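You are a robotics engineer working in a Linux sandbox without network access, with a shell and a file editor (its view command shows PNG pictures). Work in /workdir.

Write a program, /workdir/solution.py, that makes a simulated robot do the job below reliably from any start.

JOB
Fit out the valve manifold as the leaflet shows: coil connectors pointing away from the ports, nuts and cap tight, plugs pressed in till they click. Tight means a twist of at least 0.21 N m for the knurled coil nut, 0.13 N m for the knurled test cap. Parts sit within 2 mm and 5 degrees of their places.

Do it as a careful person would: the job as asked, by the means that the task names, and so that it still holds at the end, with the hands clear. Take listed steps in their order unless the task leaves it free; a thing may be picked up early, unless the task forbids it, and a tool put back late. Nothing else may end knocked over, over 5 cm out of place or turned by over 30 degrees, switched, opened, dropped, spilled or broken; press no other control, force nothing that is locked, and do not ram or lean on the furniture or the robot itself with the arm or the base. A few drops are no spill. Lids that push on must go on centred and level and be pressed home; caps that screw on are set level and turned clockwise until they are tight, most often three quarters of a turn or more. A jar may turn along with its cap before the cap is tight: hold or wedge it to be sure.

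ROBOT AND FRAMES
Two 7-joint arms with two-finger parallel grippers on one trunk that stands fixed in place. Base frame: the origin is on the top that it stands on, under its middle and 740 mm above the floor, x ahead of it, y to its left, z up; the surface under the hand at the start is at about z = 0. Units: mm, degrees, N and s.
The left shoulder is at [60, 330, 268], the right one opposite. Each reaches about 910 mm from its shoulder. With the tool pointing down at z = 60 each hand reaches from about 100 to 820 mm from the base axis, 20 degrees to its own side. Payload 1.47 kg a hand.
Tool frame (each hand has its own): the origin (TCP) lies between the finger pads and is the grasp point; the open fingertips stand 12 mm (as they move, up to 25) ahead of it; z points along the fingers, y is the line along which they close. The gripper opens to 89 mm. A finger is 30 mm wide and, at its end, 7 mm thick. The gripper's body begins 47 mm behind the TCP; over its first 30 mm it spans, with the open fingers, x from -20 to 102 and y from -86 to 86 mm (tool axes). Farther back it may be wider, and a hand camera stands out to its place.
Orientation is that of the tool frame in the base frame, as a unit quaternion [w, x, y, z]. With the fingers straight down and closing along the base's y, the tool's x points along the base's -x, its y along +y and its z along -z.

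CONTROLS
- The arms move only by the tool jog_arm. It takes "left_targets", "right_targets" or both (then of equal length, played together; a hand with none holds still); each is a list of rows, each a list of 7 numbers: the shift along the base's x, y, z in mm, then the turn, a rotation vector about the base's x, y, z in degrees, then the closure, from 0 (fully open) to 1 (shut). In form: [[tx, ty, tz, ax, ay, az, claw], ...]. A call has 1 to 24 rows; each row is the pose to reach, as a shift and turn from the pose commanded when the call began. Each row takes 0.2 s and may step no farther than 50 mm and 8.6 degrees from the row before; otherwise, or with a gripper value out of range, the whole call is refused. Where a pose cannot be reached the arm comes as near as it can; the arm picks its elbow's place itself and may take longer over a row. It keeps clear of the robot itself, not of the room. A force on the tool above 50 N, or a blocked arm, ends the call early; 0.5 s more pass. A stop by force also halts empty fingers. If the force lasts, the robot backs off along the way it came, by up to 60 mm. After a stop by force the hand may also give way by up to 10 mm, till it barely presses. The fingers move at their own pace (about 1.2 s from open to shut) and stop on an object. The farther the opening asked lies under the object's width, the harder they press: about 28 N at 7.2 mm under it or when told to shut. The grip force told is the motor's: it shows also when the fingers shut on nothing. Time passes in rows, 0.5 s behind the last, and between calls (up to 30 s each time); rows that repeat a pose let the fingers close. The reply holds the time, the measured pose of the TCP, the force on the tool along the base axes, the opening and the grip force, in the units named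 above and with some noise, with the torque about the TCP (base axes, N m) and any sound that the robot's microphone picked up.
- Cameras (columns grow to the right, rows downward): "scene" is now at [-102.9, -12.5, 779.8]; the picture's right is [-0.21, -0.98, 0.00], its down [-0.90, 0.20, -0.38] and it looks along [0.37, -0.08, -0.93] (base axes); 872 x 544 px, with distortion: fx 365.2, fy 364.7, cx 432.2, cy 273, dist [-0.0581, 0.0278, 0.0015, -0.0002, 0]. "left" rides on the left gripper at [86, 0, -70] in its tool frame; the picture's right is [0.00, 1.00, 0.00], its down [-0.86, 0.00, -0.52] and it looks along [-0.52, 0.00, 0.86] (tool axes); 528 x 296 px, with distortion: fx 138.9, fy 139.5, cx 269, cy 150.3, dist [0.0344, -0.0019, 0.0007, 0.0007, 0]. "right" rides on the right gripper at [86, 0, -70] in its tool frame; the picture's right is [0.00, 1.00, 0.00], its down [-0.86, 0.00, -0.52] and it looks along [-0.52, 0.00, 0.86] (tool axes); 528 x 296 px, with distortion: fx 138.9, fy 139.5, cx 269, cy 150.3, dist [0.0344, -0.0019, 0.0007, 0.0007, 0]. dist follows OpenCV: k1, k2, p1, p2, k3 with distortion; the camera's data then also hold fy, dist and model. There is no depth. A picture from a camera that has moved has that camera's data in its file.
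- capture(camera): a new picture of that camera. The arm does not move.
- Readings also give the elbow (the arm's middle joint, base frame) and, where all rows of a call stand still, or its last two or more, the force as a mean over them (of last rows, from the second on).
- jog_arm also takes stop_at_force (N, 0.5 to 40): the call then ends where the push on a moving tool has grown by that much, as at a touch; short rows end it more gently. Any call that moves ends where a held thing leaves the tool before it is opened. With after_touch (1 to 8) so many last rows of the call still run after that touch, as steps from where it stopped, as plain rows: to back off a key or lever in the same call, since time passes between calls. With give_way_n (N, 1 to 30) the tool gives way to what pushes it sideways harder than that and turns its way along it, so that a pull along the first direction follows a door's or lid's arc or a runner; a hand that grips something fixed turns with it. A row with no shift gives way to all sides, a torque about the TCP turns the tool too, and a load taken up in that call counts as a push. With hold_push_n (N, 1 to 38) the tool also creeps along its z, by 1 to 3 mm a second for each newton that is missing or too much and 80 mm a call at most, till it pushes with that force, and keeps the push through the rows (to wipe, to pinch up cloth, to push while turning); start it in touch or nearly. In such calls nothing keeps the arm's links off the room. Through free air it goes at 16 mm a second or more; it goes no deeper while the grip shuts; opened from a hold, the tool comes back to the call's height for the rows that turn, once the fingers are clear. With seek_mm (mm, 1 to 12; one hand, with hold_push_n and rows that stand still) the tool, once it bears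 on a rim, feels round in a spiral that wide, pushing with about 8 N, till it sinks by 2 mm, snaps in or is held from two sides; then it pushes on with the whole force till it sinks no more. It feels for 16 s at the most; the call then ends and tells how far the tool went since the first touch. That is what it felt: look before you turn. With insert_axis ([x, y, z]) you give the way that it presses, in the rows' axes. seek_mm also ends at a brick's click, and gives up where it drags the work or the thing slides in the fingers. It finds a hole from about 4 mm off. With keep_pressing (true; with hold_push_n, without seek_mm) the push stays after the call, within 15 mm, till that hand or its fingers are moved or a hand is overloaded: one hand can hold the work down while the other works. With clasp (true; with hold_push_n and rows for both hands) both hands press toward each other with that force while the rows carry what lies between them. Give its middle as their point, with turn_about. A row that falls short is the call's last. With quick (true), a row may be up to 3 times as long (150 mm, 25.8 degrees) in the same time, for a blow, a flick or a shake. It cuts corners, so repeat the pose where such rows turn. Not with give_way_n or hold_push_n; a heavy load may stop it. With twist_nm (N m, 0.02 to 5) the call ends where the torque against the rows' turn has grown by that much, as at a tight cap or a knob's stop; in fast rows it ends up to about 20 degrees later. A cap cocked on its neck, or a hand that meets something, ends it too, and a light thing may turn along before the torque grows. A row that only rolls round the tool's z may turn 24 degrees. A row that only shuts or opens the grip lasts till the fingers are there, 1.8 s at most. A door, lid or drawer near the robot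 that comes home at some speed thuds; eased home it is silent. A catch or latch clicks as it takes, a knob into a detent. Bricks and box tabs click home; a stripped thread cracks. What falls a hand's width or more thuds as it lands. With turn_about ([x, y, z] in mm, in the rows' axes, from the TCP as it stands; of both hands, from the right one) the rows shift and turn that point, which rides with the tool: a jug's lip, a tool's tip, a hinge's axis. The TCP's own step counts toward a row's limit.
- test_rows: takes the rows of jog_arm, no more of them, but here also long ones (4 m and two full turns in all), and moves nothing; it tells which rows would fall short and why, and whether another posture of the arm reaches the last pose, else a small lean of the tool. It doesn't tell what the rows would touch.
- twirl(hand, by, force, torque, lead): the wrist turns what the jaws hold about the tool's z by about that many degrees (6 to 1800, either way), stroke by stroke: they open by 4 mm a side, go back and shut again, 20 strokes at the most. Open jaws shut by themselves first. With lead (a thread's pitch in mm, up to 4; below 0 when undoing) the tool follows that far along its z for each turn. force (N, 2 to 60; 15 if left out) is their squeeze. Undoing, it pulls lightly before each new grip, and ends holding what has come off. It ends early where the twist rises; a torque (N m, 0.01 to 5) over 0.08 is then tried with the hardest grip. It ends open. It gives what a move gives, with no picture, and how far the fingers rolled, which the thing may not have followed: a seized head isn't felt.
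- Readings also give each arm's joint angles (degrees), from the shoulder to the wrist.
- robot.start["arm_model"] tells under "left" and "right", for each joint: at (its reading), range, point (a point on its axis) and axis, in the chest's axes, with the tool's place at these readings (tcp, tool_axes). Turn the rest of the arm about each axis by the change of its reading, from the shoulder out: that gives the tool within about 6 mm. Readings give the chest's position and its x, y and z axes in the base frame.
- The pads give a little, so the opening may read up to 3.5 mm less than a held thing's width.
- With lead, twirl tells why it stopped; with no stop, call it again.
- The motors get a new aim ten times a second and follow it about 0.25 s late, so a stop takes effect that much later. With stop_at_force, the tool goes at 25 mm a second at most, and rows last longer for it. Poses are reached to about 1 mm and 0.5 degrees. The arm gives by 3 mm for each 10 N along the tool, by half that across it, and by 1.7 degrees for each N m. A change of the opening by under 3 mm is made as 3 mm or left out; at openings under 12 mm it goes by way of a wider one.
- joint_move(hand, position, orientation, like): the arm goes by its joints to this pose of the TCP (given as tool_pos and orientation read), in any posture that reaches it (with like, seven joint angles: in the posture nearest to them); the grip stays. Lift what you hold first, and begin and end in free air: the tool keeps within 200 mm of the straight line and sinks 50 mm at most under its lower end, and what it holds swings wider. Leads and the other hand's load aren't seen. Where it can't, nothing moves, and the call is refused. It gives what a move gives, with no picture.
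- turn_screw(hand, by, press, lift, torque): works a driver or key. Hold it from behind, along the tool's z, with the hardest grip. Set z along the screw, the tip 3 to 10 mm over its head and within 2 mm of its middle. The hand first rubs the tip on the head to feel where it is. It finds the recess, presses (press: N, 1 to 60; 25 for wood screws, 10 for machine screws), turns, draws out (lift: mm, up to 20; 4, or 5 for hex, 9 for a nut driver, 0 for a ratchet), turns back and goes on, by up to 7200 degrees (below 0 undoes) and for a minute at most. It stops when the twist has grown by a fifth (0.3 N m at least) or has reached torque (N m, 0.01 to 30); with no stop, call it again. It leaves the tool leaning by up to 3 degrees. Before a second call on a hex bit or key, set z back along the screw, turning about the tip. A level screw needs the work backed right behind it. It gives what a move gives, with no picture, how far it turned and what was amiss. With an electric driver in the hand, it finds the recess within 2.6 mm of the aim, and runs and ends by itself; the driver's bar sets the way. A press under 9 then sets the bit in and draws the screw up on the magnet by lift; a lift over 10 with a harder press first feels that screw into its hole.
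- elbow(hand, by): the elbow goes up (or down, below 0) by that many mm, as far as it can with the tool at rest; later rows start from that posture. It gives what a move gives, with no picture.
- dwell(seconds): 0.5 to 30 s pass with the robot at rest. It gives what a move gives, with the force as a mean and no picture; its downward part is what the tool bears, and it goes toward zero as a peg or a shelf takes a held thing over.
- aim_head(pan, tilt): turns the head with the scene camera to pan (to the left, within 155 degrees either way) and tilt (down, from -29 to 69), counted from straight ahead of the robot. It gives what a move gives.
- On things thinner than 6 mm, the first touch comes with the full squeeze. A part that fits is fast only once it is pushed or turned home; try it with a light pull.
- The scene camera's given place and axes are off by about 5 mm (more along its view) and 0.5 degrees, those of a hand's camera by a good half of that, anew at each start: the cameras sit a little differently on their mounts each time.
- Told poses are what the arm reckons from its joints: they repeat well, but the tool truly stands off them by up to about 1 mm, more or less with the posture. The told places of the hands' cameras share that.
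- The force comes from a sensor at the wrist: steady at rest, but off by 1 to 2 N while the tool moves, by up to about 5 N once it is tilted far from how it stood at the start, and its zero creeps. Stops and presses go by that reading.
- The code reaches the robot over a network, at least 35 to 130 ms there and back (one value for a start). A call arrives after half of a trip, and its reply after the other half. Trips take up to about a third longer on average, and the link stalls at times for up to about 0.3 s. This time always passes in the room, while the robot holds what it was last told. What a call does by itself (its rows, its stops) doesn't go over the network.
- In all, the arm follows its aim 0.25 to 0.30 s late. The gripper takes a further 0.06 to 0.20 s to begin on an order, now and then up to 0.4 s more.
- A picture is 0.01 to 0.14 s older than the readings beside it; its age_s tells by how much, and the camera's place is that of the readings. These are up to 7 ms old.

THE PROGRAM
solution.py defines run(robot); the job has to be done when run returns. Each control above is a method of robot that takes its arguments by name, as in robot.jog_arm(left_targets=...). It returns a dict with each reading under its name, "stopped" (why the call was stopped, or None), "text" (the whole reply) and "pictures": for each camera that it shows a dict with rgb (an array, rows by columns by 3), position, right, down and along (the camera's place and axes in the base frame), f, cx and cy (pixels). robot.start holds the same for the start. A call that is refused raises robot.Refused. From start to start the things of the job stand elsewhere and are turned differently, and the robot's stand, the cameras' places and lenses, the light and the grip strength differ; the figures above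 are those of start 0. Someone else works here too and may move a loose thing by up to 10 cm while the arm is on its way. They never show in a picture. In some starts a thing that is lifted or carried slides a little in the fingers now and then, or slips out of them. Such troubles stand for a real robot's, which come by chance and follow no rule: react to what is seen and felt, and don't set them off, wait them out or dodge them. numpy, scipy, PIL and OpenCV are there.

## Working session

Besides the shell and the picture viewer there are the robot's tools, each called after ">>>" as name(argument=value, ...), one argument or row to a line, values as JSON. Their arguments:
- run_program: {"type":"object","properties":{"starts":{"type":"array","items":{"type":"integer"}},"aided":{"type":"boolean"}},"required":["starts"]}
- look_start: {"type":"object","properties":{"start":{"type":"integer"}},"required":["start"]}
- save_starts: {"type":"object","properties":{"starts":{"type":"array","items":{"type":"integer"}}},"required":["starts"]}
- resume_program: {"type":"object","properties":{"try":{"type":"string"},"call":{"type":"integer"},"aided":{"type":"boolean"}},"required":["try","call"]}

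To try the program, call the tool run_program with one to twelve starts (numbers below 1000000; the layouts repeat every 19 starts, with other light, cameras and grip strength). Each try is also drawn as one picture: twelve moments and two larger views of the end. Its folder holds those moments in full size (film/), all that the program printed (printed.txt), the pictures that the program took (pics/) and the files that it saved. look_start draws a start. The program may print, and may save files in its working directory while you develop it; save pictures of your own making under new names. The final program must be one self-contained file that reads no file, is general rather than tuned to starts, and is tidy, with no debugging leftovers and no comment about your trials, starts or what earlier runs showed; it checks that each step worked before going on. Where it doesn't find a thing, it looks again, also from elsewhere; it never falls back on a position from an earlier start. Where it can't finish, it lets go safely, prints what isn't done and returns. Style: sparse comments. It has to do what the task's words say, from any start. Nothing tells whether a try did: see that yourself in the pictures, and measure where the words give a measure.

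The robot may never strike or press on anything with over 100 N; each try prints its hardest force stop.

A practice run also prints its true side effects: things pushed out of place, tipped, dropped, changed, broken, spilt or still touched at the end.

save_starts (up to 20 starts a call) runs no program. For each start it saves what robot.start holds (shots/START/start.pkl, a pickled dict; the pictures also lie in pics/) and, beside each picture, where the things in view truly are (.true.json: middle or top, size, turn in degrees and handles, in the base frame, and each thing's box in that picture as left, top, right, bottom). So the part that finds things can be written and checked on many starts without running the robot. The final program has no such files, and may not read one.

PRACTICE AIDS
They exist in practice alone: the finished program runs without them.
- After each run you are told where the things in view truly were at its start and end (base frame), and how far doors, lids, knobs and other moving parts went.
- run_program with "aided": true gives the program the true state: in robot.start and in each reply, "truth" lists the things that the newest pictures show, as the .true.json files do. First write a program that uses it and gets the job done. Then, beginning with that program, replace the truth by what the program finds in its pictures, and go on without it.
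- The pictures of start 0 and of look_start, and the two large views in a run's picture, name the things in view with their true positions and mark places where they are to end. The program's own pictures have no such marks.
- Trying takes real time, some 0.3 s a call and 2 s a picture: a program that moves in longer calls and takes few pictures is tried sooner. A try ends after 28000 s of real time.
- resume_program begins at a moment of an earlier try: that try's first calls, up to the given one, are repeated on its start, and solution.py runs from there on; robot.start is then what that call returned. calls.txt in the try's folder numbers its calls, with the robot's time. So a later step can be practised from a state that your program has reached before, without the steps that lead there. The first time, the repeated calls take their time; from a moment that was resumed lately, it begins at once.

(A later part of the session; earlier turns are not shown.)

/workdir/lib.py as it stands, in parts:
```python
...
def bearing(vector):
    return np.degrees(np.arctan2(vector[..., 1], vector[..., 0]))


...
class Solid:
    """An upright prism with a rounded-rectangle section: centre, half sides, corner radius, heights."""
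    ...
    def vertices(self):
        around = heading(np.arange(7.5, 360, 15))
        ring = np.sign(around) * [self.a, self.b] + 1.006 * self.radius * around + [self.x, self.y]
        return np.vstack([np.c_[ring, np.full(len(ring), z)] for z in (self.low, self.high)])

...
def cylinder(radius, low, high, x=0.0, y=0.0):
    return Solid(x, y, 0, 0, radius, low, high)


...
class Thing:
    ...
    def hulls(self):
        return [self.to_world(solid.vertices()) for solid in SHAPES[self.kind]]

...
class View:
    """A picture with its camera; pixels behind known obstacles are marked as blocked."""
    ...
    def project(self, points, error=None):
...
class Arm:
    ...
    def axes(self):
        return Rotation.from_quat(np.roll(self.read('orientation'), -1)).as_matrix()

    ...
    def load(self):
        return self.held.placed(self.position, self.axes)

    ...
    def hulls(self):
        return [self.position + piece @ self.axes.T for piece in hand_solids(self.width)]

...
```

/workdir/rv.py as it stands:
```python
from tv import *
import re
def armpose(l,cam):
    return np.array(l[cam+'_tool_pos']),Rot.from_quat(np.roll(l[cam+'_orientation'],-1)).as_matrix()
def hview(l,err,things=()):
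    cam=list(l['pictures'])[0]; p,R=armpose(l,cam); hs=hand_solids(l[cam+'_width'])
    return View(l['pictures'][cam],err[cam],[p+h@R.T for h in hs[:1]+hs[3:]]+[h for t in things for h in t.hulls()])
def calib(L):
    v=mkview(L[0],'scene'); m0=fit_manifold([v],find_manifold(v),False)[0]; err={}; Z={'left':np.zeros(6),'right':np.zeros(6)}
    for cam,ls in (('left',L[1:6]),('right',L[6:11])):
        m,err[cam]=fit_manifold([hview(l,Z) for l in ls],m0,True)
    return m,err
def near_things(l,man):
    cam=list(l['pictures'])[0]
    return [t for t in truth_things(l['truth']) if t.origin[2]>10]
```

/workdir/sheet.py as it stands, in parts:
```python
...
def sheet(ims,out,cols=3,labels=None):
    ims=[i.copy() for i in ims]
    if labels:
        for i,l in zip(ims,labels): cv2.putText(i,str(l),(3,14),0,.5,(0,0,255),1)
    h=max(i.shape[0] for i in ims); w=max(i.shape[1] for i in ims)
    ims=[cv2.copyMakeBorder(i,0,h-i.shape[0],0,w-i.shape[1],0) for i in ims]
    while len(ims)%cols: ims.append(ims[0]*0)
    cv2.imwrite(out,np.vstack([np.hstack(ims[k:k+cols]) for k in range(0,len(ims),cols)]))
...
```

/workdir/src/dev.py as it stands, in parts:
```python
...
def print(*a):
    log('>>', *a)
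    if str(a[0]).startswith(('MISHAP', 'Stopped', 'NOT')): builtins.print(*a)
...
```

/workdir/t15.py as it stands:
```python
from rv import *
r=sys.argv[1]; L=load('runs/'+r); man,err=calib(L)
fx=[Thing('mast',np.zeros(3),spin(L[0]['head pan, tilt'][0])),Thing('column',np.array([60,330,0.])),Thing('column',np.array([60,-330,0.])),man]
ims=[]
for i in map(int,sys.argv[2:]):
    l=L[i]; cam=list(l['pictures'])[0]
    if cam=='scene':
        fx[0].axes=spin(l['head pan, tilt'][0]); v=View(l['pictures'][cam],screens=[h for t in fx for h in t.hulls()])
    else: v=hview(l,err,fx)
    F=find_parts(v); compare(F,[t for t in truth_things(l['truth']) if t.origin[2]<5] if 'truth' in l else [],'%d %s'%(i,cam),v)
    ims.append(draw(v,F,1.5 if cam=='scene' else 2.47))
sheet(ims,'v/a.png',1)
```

View /workdir/v/a.png

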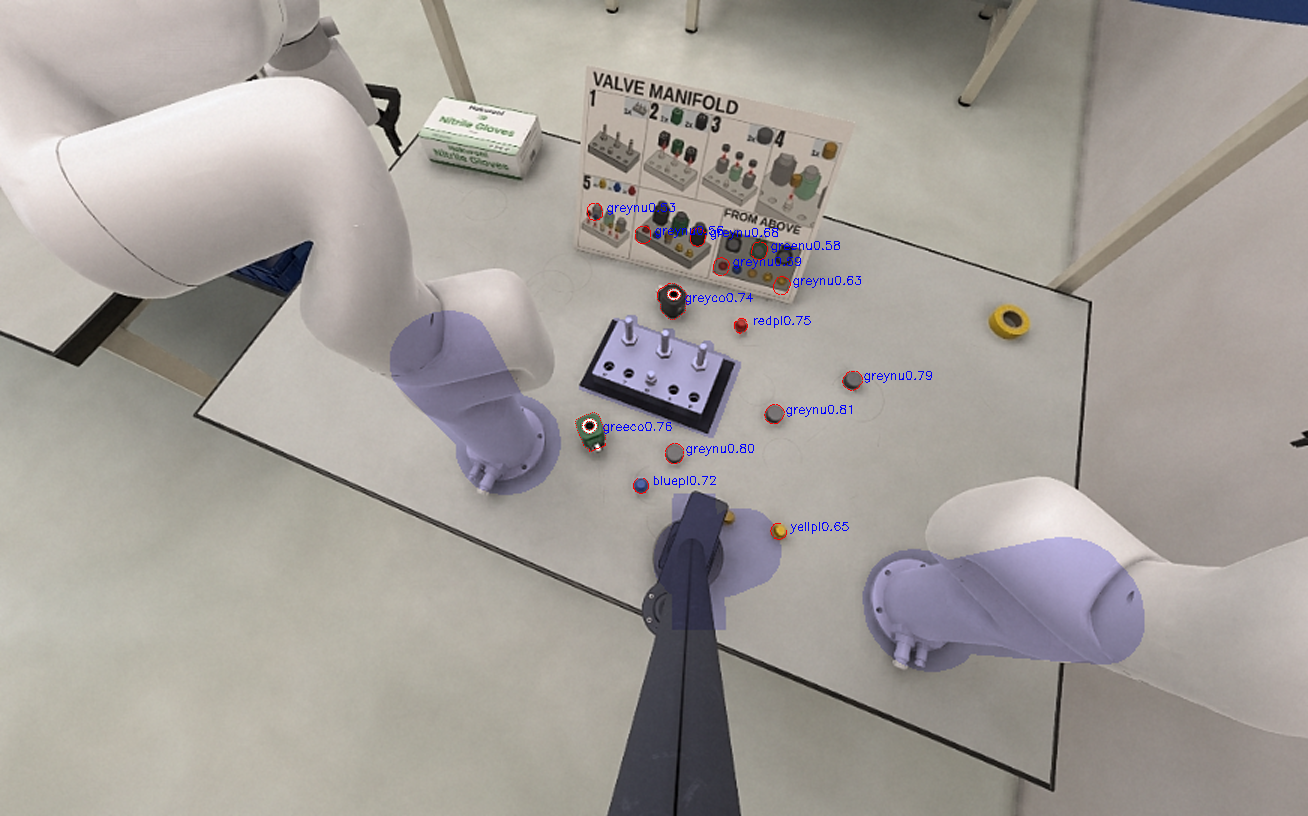

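```bash
cd /workdir; grep -A14 '^#82 ' runs/019_start4/out.txt | cut -c1-100; python t15.py 019_start4 21 22 2>&1 | cut -c1-900
```

```text
#82 head {'pan': 0.0, 'tilt': 64}
#83 capture scene pic 21
#84 head {'pan': 50.0, 'tilt': 64}
#85 capture scene pic 22
#86 head {'pan': 81.15388755732864, 'tilt': 64}
>> MISHAP no hand has room to take the part to its place
>> MISHAP no hand has room to take the part to its place
>> MISHAP no hand has room to take the part to its place
>> MISHAP no hand has room to take the part to its place
>> MISHAP no hand has room to take the part to its place
>> MISHAP no hand has room to take the part to its place
>> MISHAP no hand has room to take the part to its place
>> MISHAP no hand has room to take the part to its place
>> Stopped because no hand has room to take the part to its place. Not done: grey coil, grey nut, gr
real time 247
21 scene MISS coil(222,440) greynu:0.81 greynu:0.81 greynu:0.84 yellca:0.82 redpl:0.77 bluepl:0.74 MISS plug(77,-36)hid yellpl:0.65 FALSE grey nut(565,193):0.68 FALSE grey nut(527,12):0.65 FALSE green nut(580,77):0.59 FALSE grey nut(532,292):0.55 FALSE grey nut(550,402):0.54 FALSE grey nut(577,125):0.51
22 scene MISS coil(222,440)hid greynu:0.80 greynu:0.79 greynu:0.82 MISS cap(286,414) redpl:0.77 bluepl:0.76 MISS plug(77,-36)hid MISS plug(86,-115)hid FALSE grey coil(-93,0):0.72 FALSE grey nut(559,192):0.69 FALSE grey nut(504,129):0.61 FALSE green nut(574,74):0.59 FALSE grey cap(513,14):0.56 FALSE grey nut(526,292):0.56 FALSE grey nut(546,401):0.53
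```

View /workdir/v/a.png

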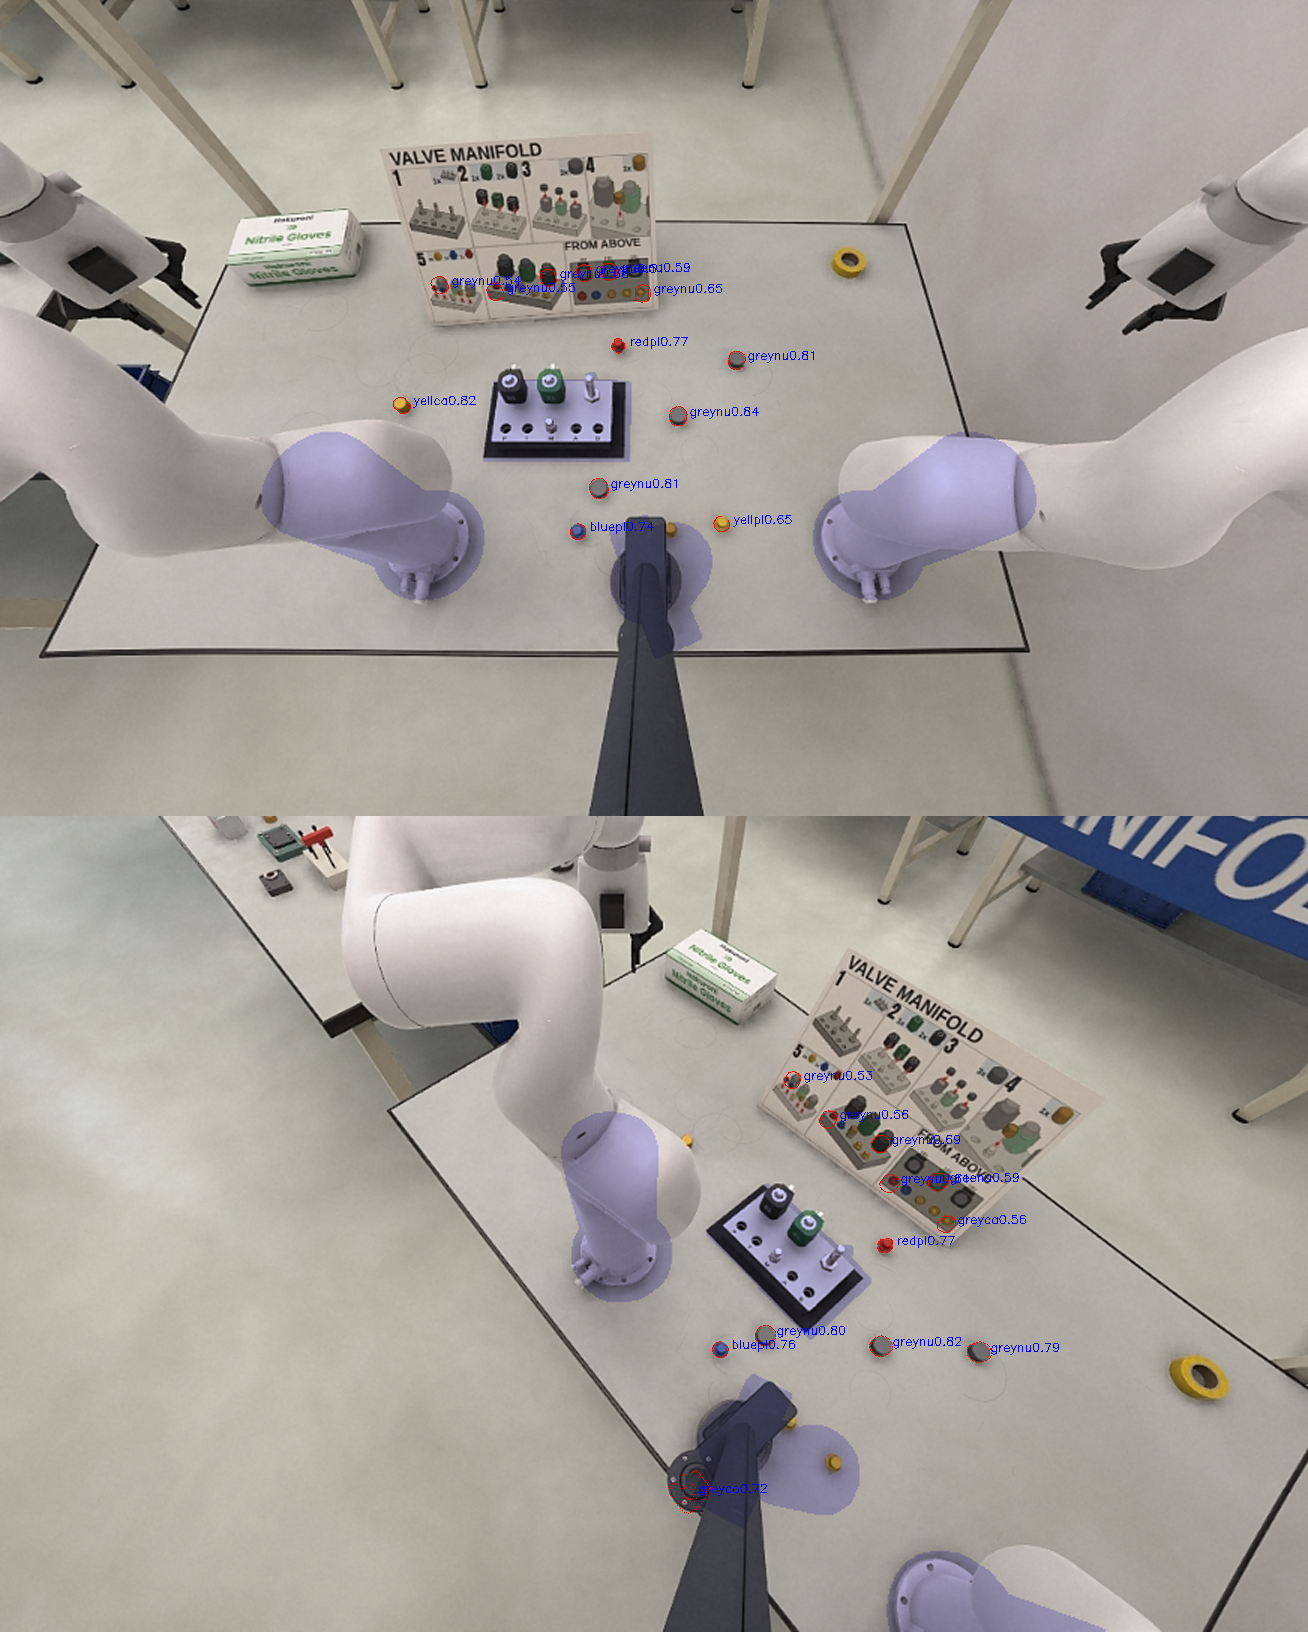

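```bash
cd /workdir; cat > t16.py <<'E'
from rv import *
L=load('runs/019_start16'); man,err=calib(L)
for i,l in enumerate(L):
    cam=list(l['pictures'])[0]
    if cam=='scene': p=l['pictures'][cam]; print(i,p['position'],p['along'],bearing(np.array(p['along'])))
M=Thing('mast',np.zeros(3))
ims=[]
for i in (13,30,31,17):
    v=hview(L[i],err); im=cv2.resize(bgr(L[i]),None,fx=3,fy=3,interpolation=cv2.INTER_CUBIC)
    for h in M.hulls():
        h=h[(h-v.origin)@v.axes[:,2]>5]
        if len(h)>2: cv2.polylines(im,[cv2.convexHull((v.project(h)*3+1).round().astype(np.int32))],True,(0,0,255),1)
    u=(v.project(np.array([0,0,100.]))*3).astype(int); x0=np.clip(u[0]-380,0,im.shape[1]-760); y0=np.clip(u[1]-250,0,im.shape[0]-560)
    ims.append(im[y0:y0+560,x0:x0+760])
sheet(ims,'v/a.png',2)
for s in range(0,19,3):
    st=pickle.load(open(f'shots/{s}/start.pkl','rb')); print(s,st['head pan, tilt'],st['pictures']['scene']['position'],st['chest position'])
E
python t16.py
```

```text
0 [-97.2  22.3 786.8] [ 0.45  0.16 -0.88] 19.556320680858278
11 [-96.5   0.  783.9] [ 0.44  0.   -0.9 ] 0.013057378879029576
12 [-119.2   48.7  783.9] [ 0.28  0.34 -0.9 ] 50.01892164265219
15 [-96.5   0.  784. ] [ 0.44 -0.   -0.9 ] -0.026102859020088767
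16 [-119.2   48.7  784. ] [ 0.28  0.34 -0.9 ] 49.98892484977672
19 [-96.5   0.  784. ] [ 0.44 -0.   -0.9 ] -0.013042517305585798
20 [-119.2   48.7  784. ] [ 0.28  0.34 -0.9 ] 50.03245421062327
23 [-96.5   0.1 784. ] [ 0.44  0.   -0.9 ] 0.06518288372527338
24 [-119.1   48.7  784. ] [ 0.28  0.34 -0.9 ] 49.955767413893476
27 [-96.4   0.  784. ] [ 0.44  0.   -0.9 ] 0.03909195175516523
28 [-119.1   48.6  784. ] [ 0.28  0.34 -0.9 ] 49.897519027892564
29 [-119.3  -48.6  783.8] [ 0.28 -0.33 -0.9 ] -50.04326635410779
0 [-12.4, 67.8] [-102.9  -12.5  779.8] [0.0, 0.0, 267.9]
3 [5.6, 65.0] [-98.    6.  782.9] [-0.0, 0.1, 268.2]
6 [41.3, 65.8] [-114.1   40.4  781.9] [0.1, 0.2, 267.9]
9 [8.3, 65.2] [-98.7   8.9 782.5] [-0.1, -0.0, 268.3]
12 [1.7, 66.2] [-99.5   1.8 781.4] [-0.0, -0.0, 268.0]
15 [7.6, 65.9] [-99.6   8.1 781.8] [0.1, 0.0, 267.9]
18 [23.3, 67.4] [-105.8   23.3  780.2] [0.1, 0.2, 267.9]
```

View /workdir/v/a.png

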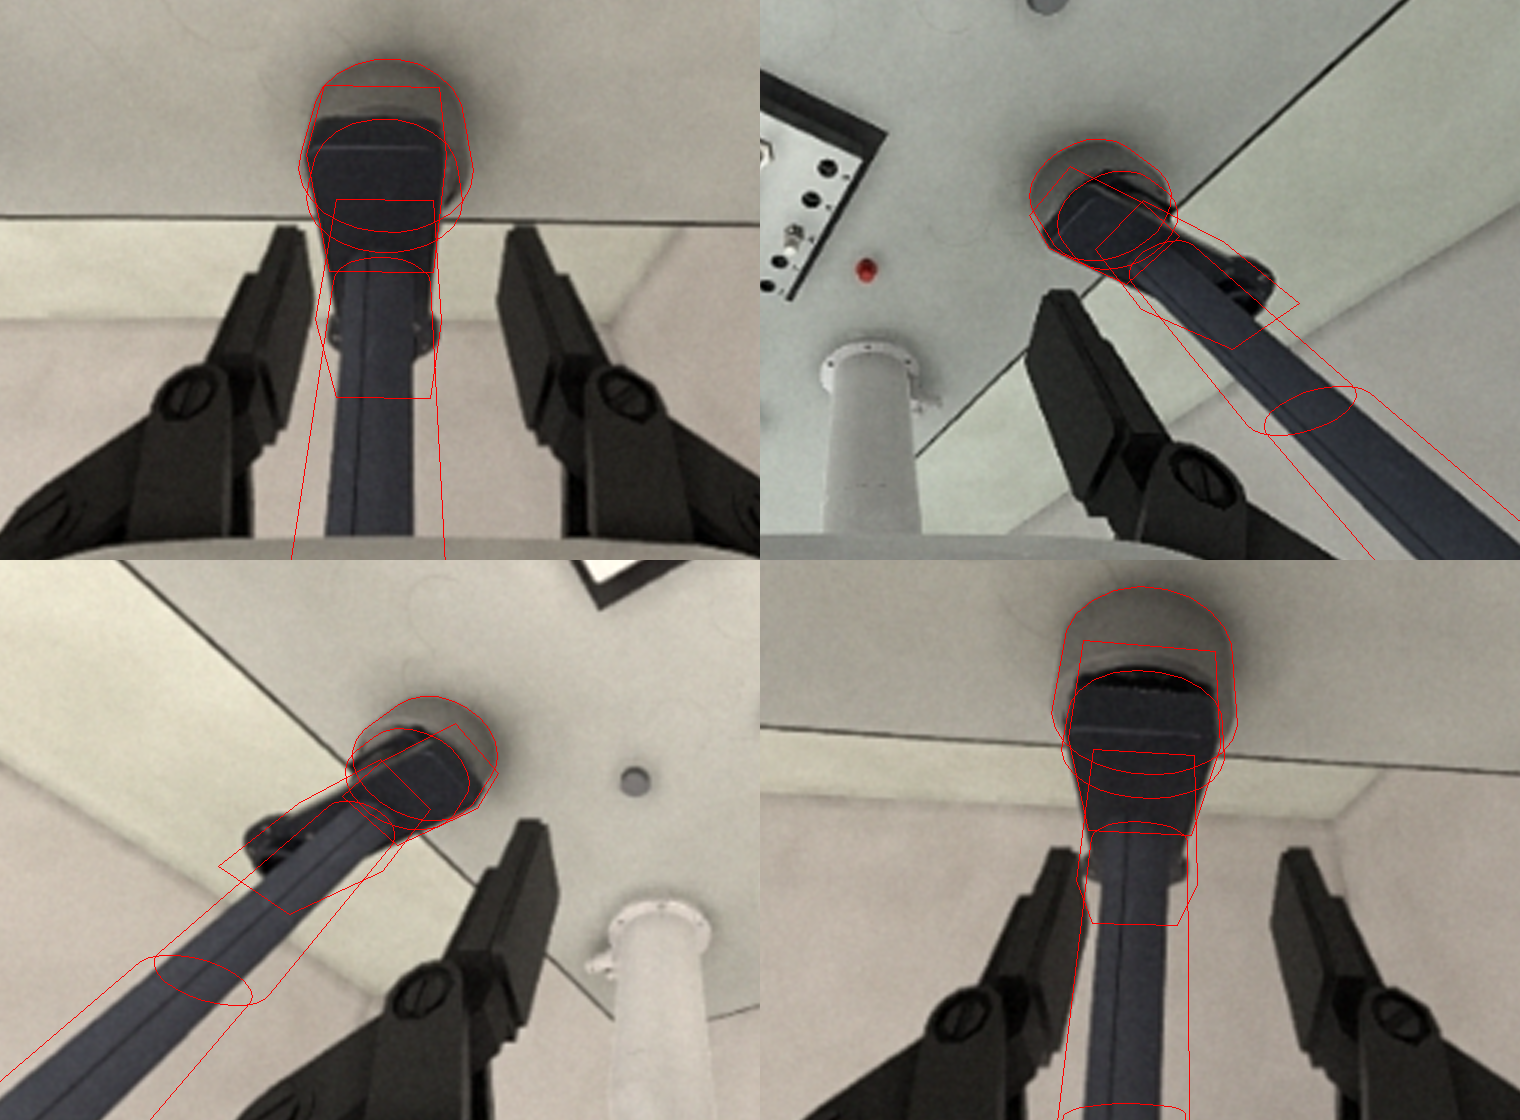

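```bash
cd /workdir; cat > t17.py <<'E'
from rv import *
L=load('runs/019_start16'); man,err=calib(L)
V={};O={}
for i in (13,30,31,17):
    v=V[i]=hview(L[i],err); u=(v.project(np.array([0,0,100.]))*3).astype(int); O[i]=np.array([np.clip(u[0]-380,0,1584-760),np.clip(u[1]-250,0,888-560)])
def tri(obs):
    f=lambda p: np.concatenate([V[i].project(p)*3+1-O[i]-np.array(u) for i,u in obs])
    r=least_squares(f,[40,0,90.]); return r.x,np.abs(r.fun).max()
print('top front',tri([(13,(316,147)),(17,(1073-760,733-560)),(31,(466,778-560)),(30,(1093-760,195))]))
print('top front',tri([(13,(430,147)),(17,(1200-760,737-560)),(31,(430,741-560)),(30,(1058-760,226))]))
print('bottom front',tri([(13,(316,119)),(17,(1075-760,682-560)),(30,(1080-760,186))]))
print('bottom front',tri([(13,(438,119)),(17,(1208-760,686-560)),(30,(1043-760,230))]))
S=[cylinder(48, 0, 48), cylinder(40, 48, 70), Solid(-10, 0, 70, 25, 0, 65, 112), cylinder(32,65,135,-65),
             *(cylinder(30, z, z + 80, (70-z) / 4) for z in (110, 190, 270,350))]
ims=[]
for i in (13,30,31,17):
    v=V[i]; im=cv2.resize(bgr(L[i]),None,fx=3,fy=3,interpolation=cv2.INTER_CUBIC)
    for h in [s.vertices() for s in S]:
        h=h[(h-v.origin)@v.axes[:,2]>5]
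        if len(h)>2: cv2.polylines(im,[cv2.convexHull((v.project(h)*3+1).round().astype(np.int32))],True,(0,0,255),1)
    x0,y0=O[i]; ims.append(im[y0:y0+560,x0:x0+760])
L=load('runs/019_start4')
for i in (21,22):
    v=View(L[i]['pictures']['scene']); im=cv2.resize(bgr(L[i]),None,fx=3,fy=3,interpolation=cv2.INTER_CUBIC)
    for h in [s.vertices() for s in S]: cv2.polylines(im,[cv2.convexHull((v.project(h)*3+1).round().astype(np.int32))],True,(0,0,255),1)
    ims.append(im[-660:-100,950:1710])
sheet(ims,'v/a.png',2); cv2.imwrite('v/a.png',cv2.resize(cv2.imread('v/a.png'),None,fx=.75,fy=.75,interpolation=cv2.INTER_AREA))
E
python t17.py
```

```text
top front (array([ 78.79,  14.88, 112.74]), np.float64(41.890913331977856))
top front (array([ 63.54, -11.18,  96.31]), np.float64(45.82668058312015))
bottom front (array([-27.49,  43.83, -24.02]), np.float64(32.69984263877524))
bottom front (array([ 97.31, -15.47, 113.96]), np.float64(35.88842879814831))
```

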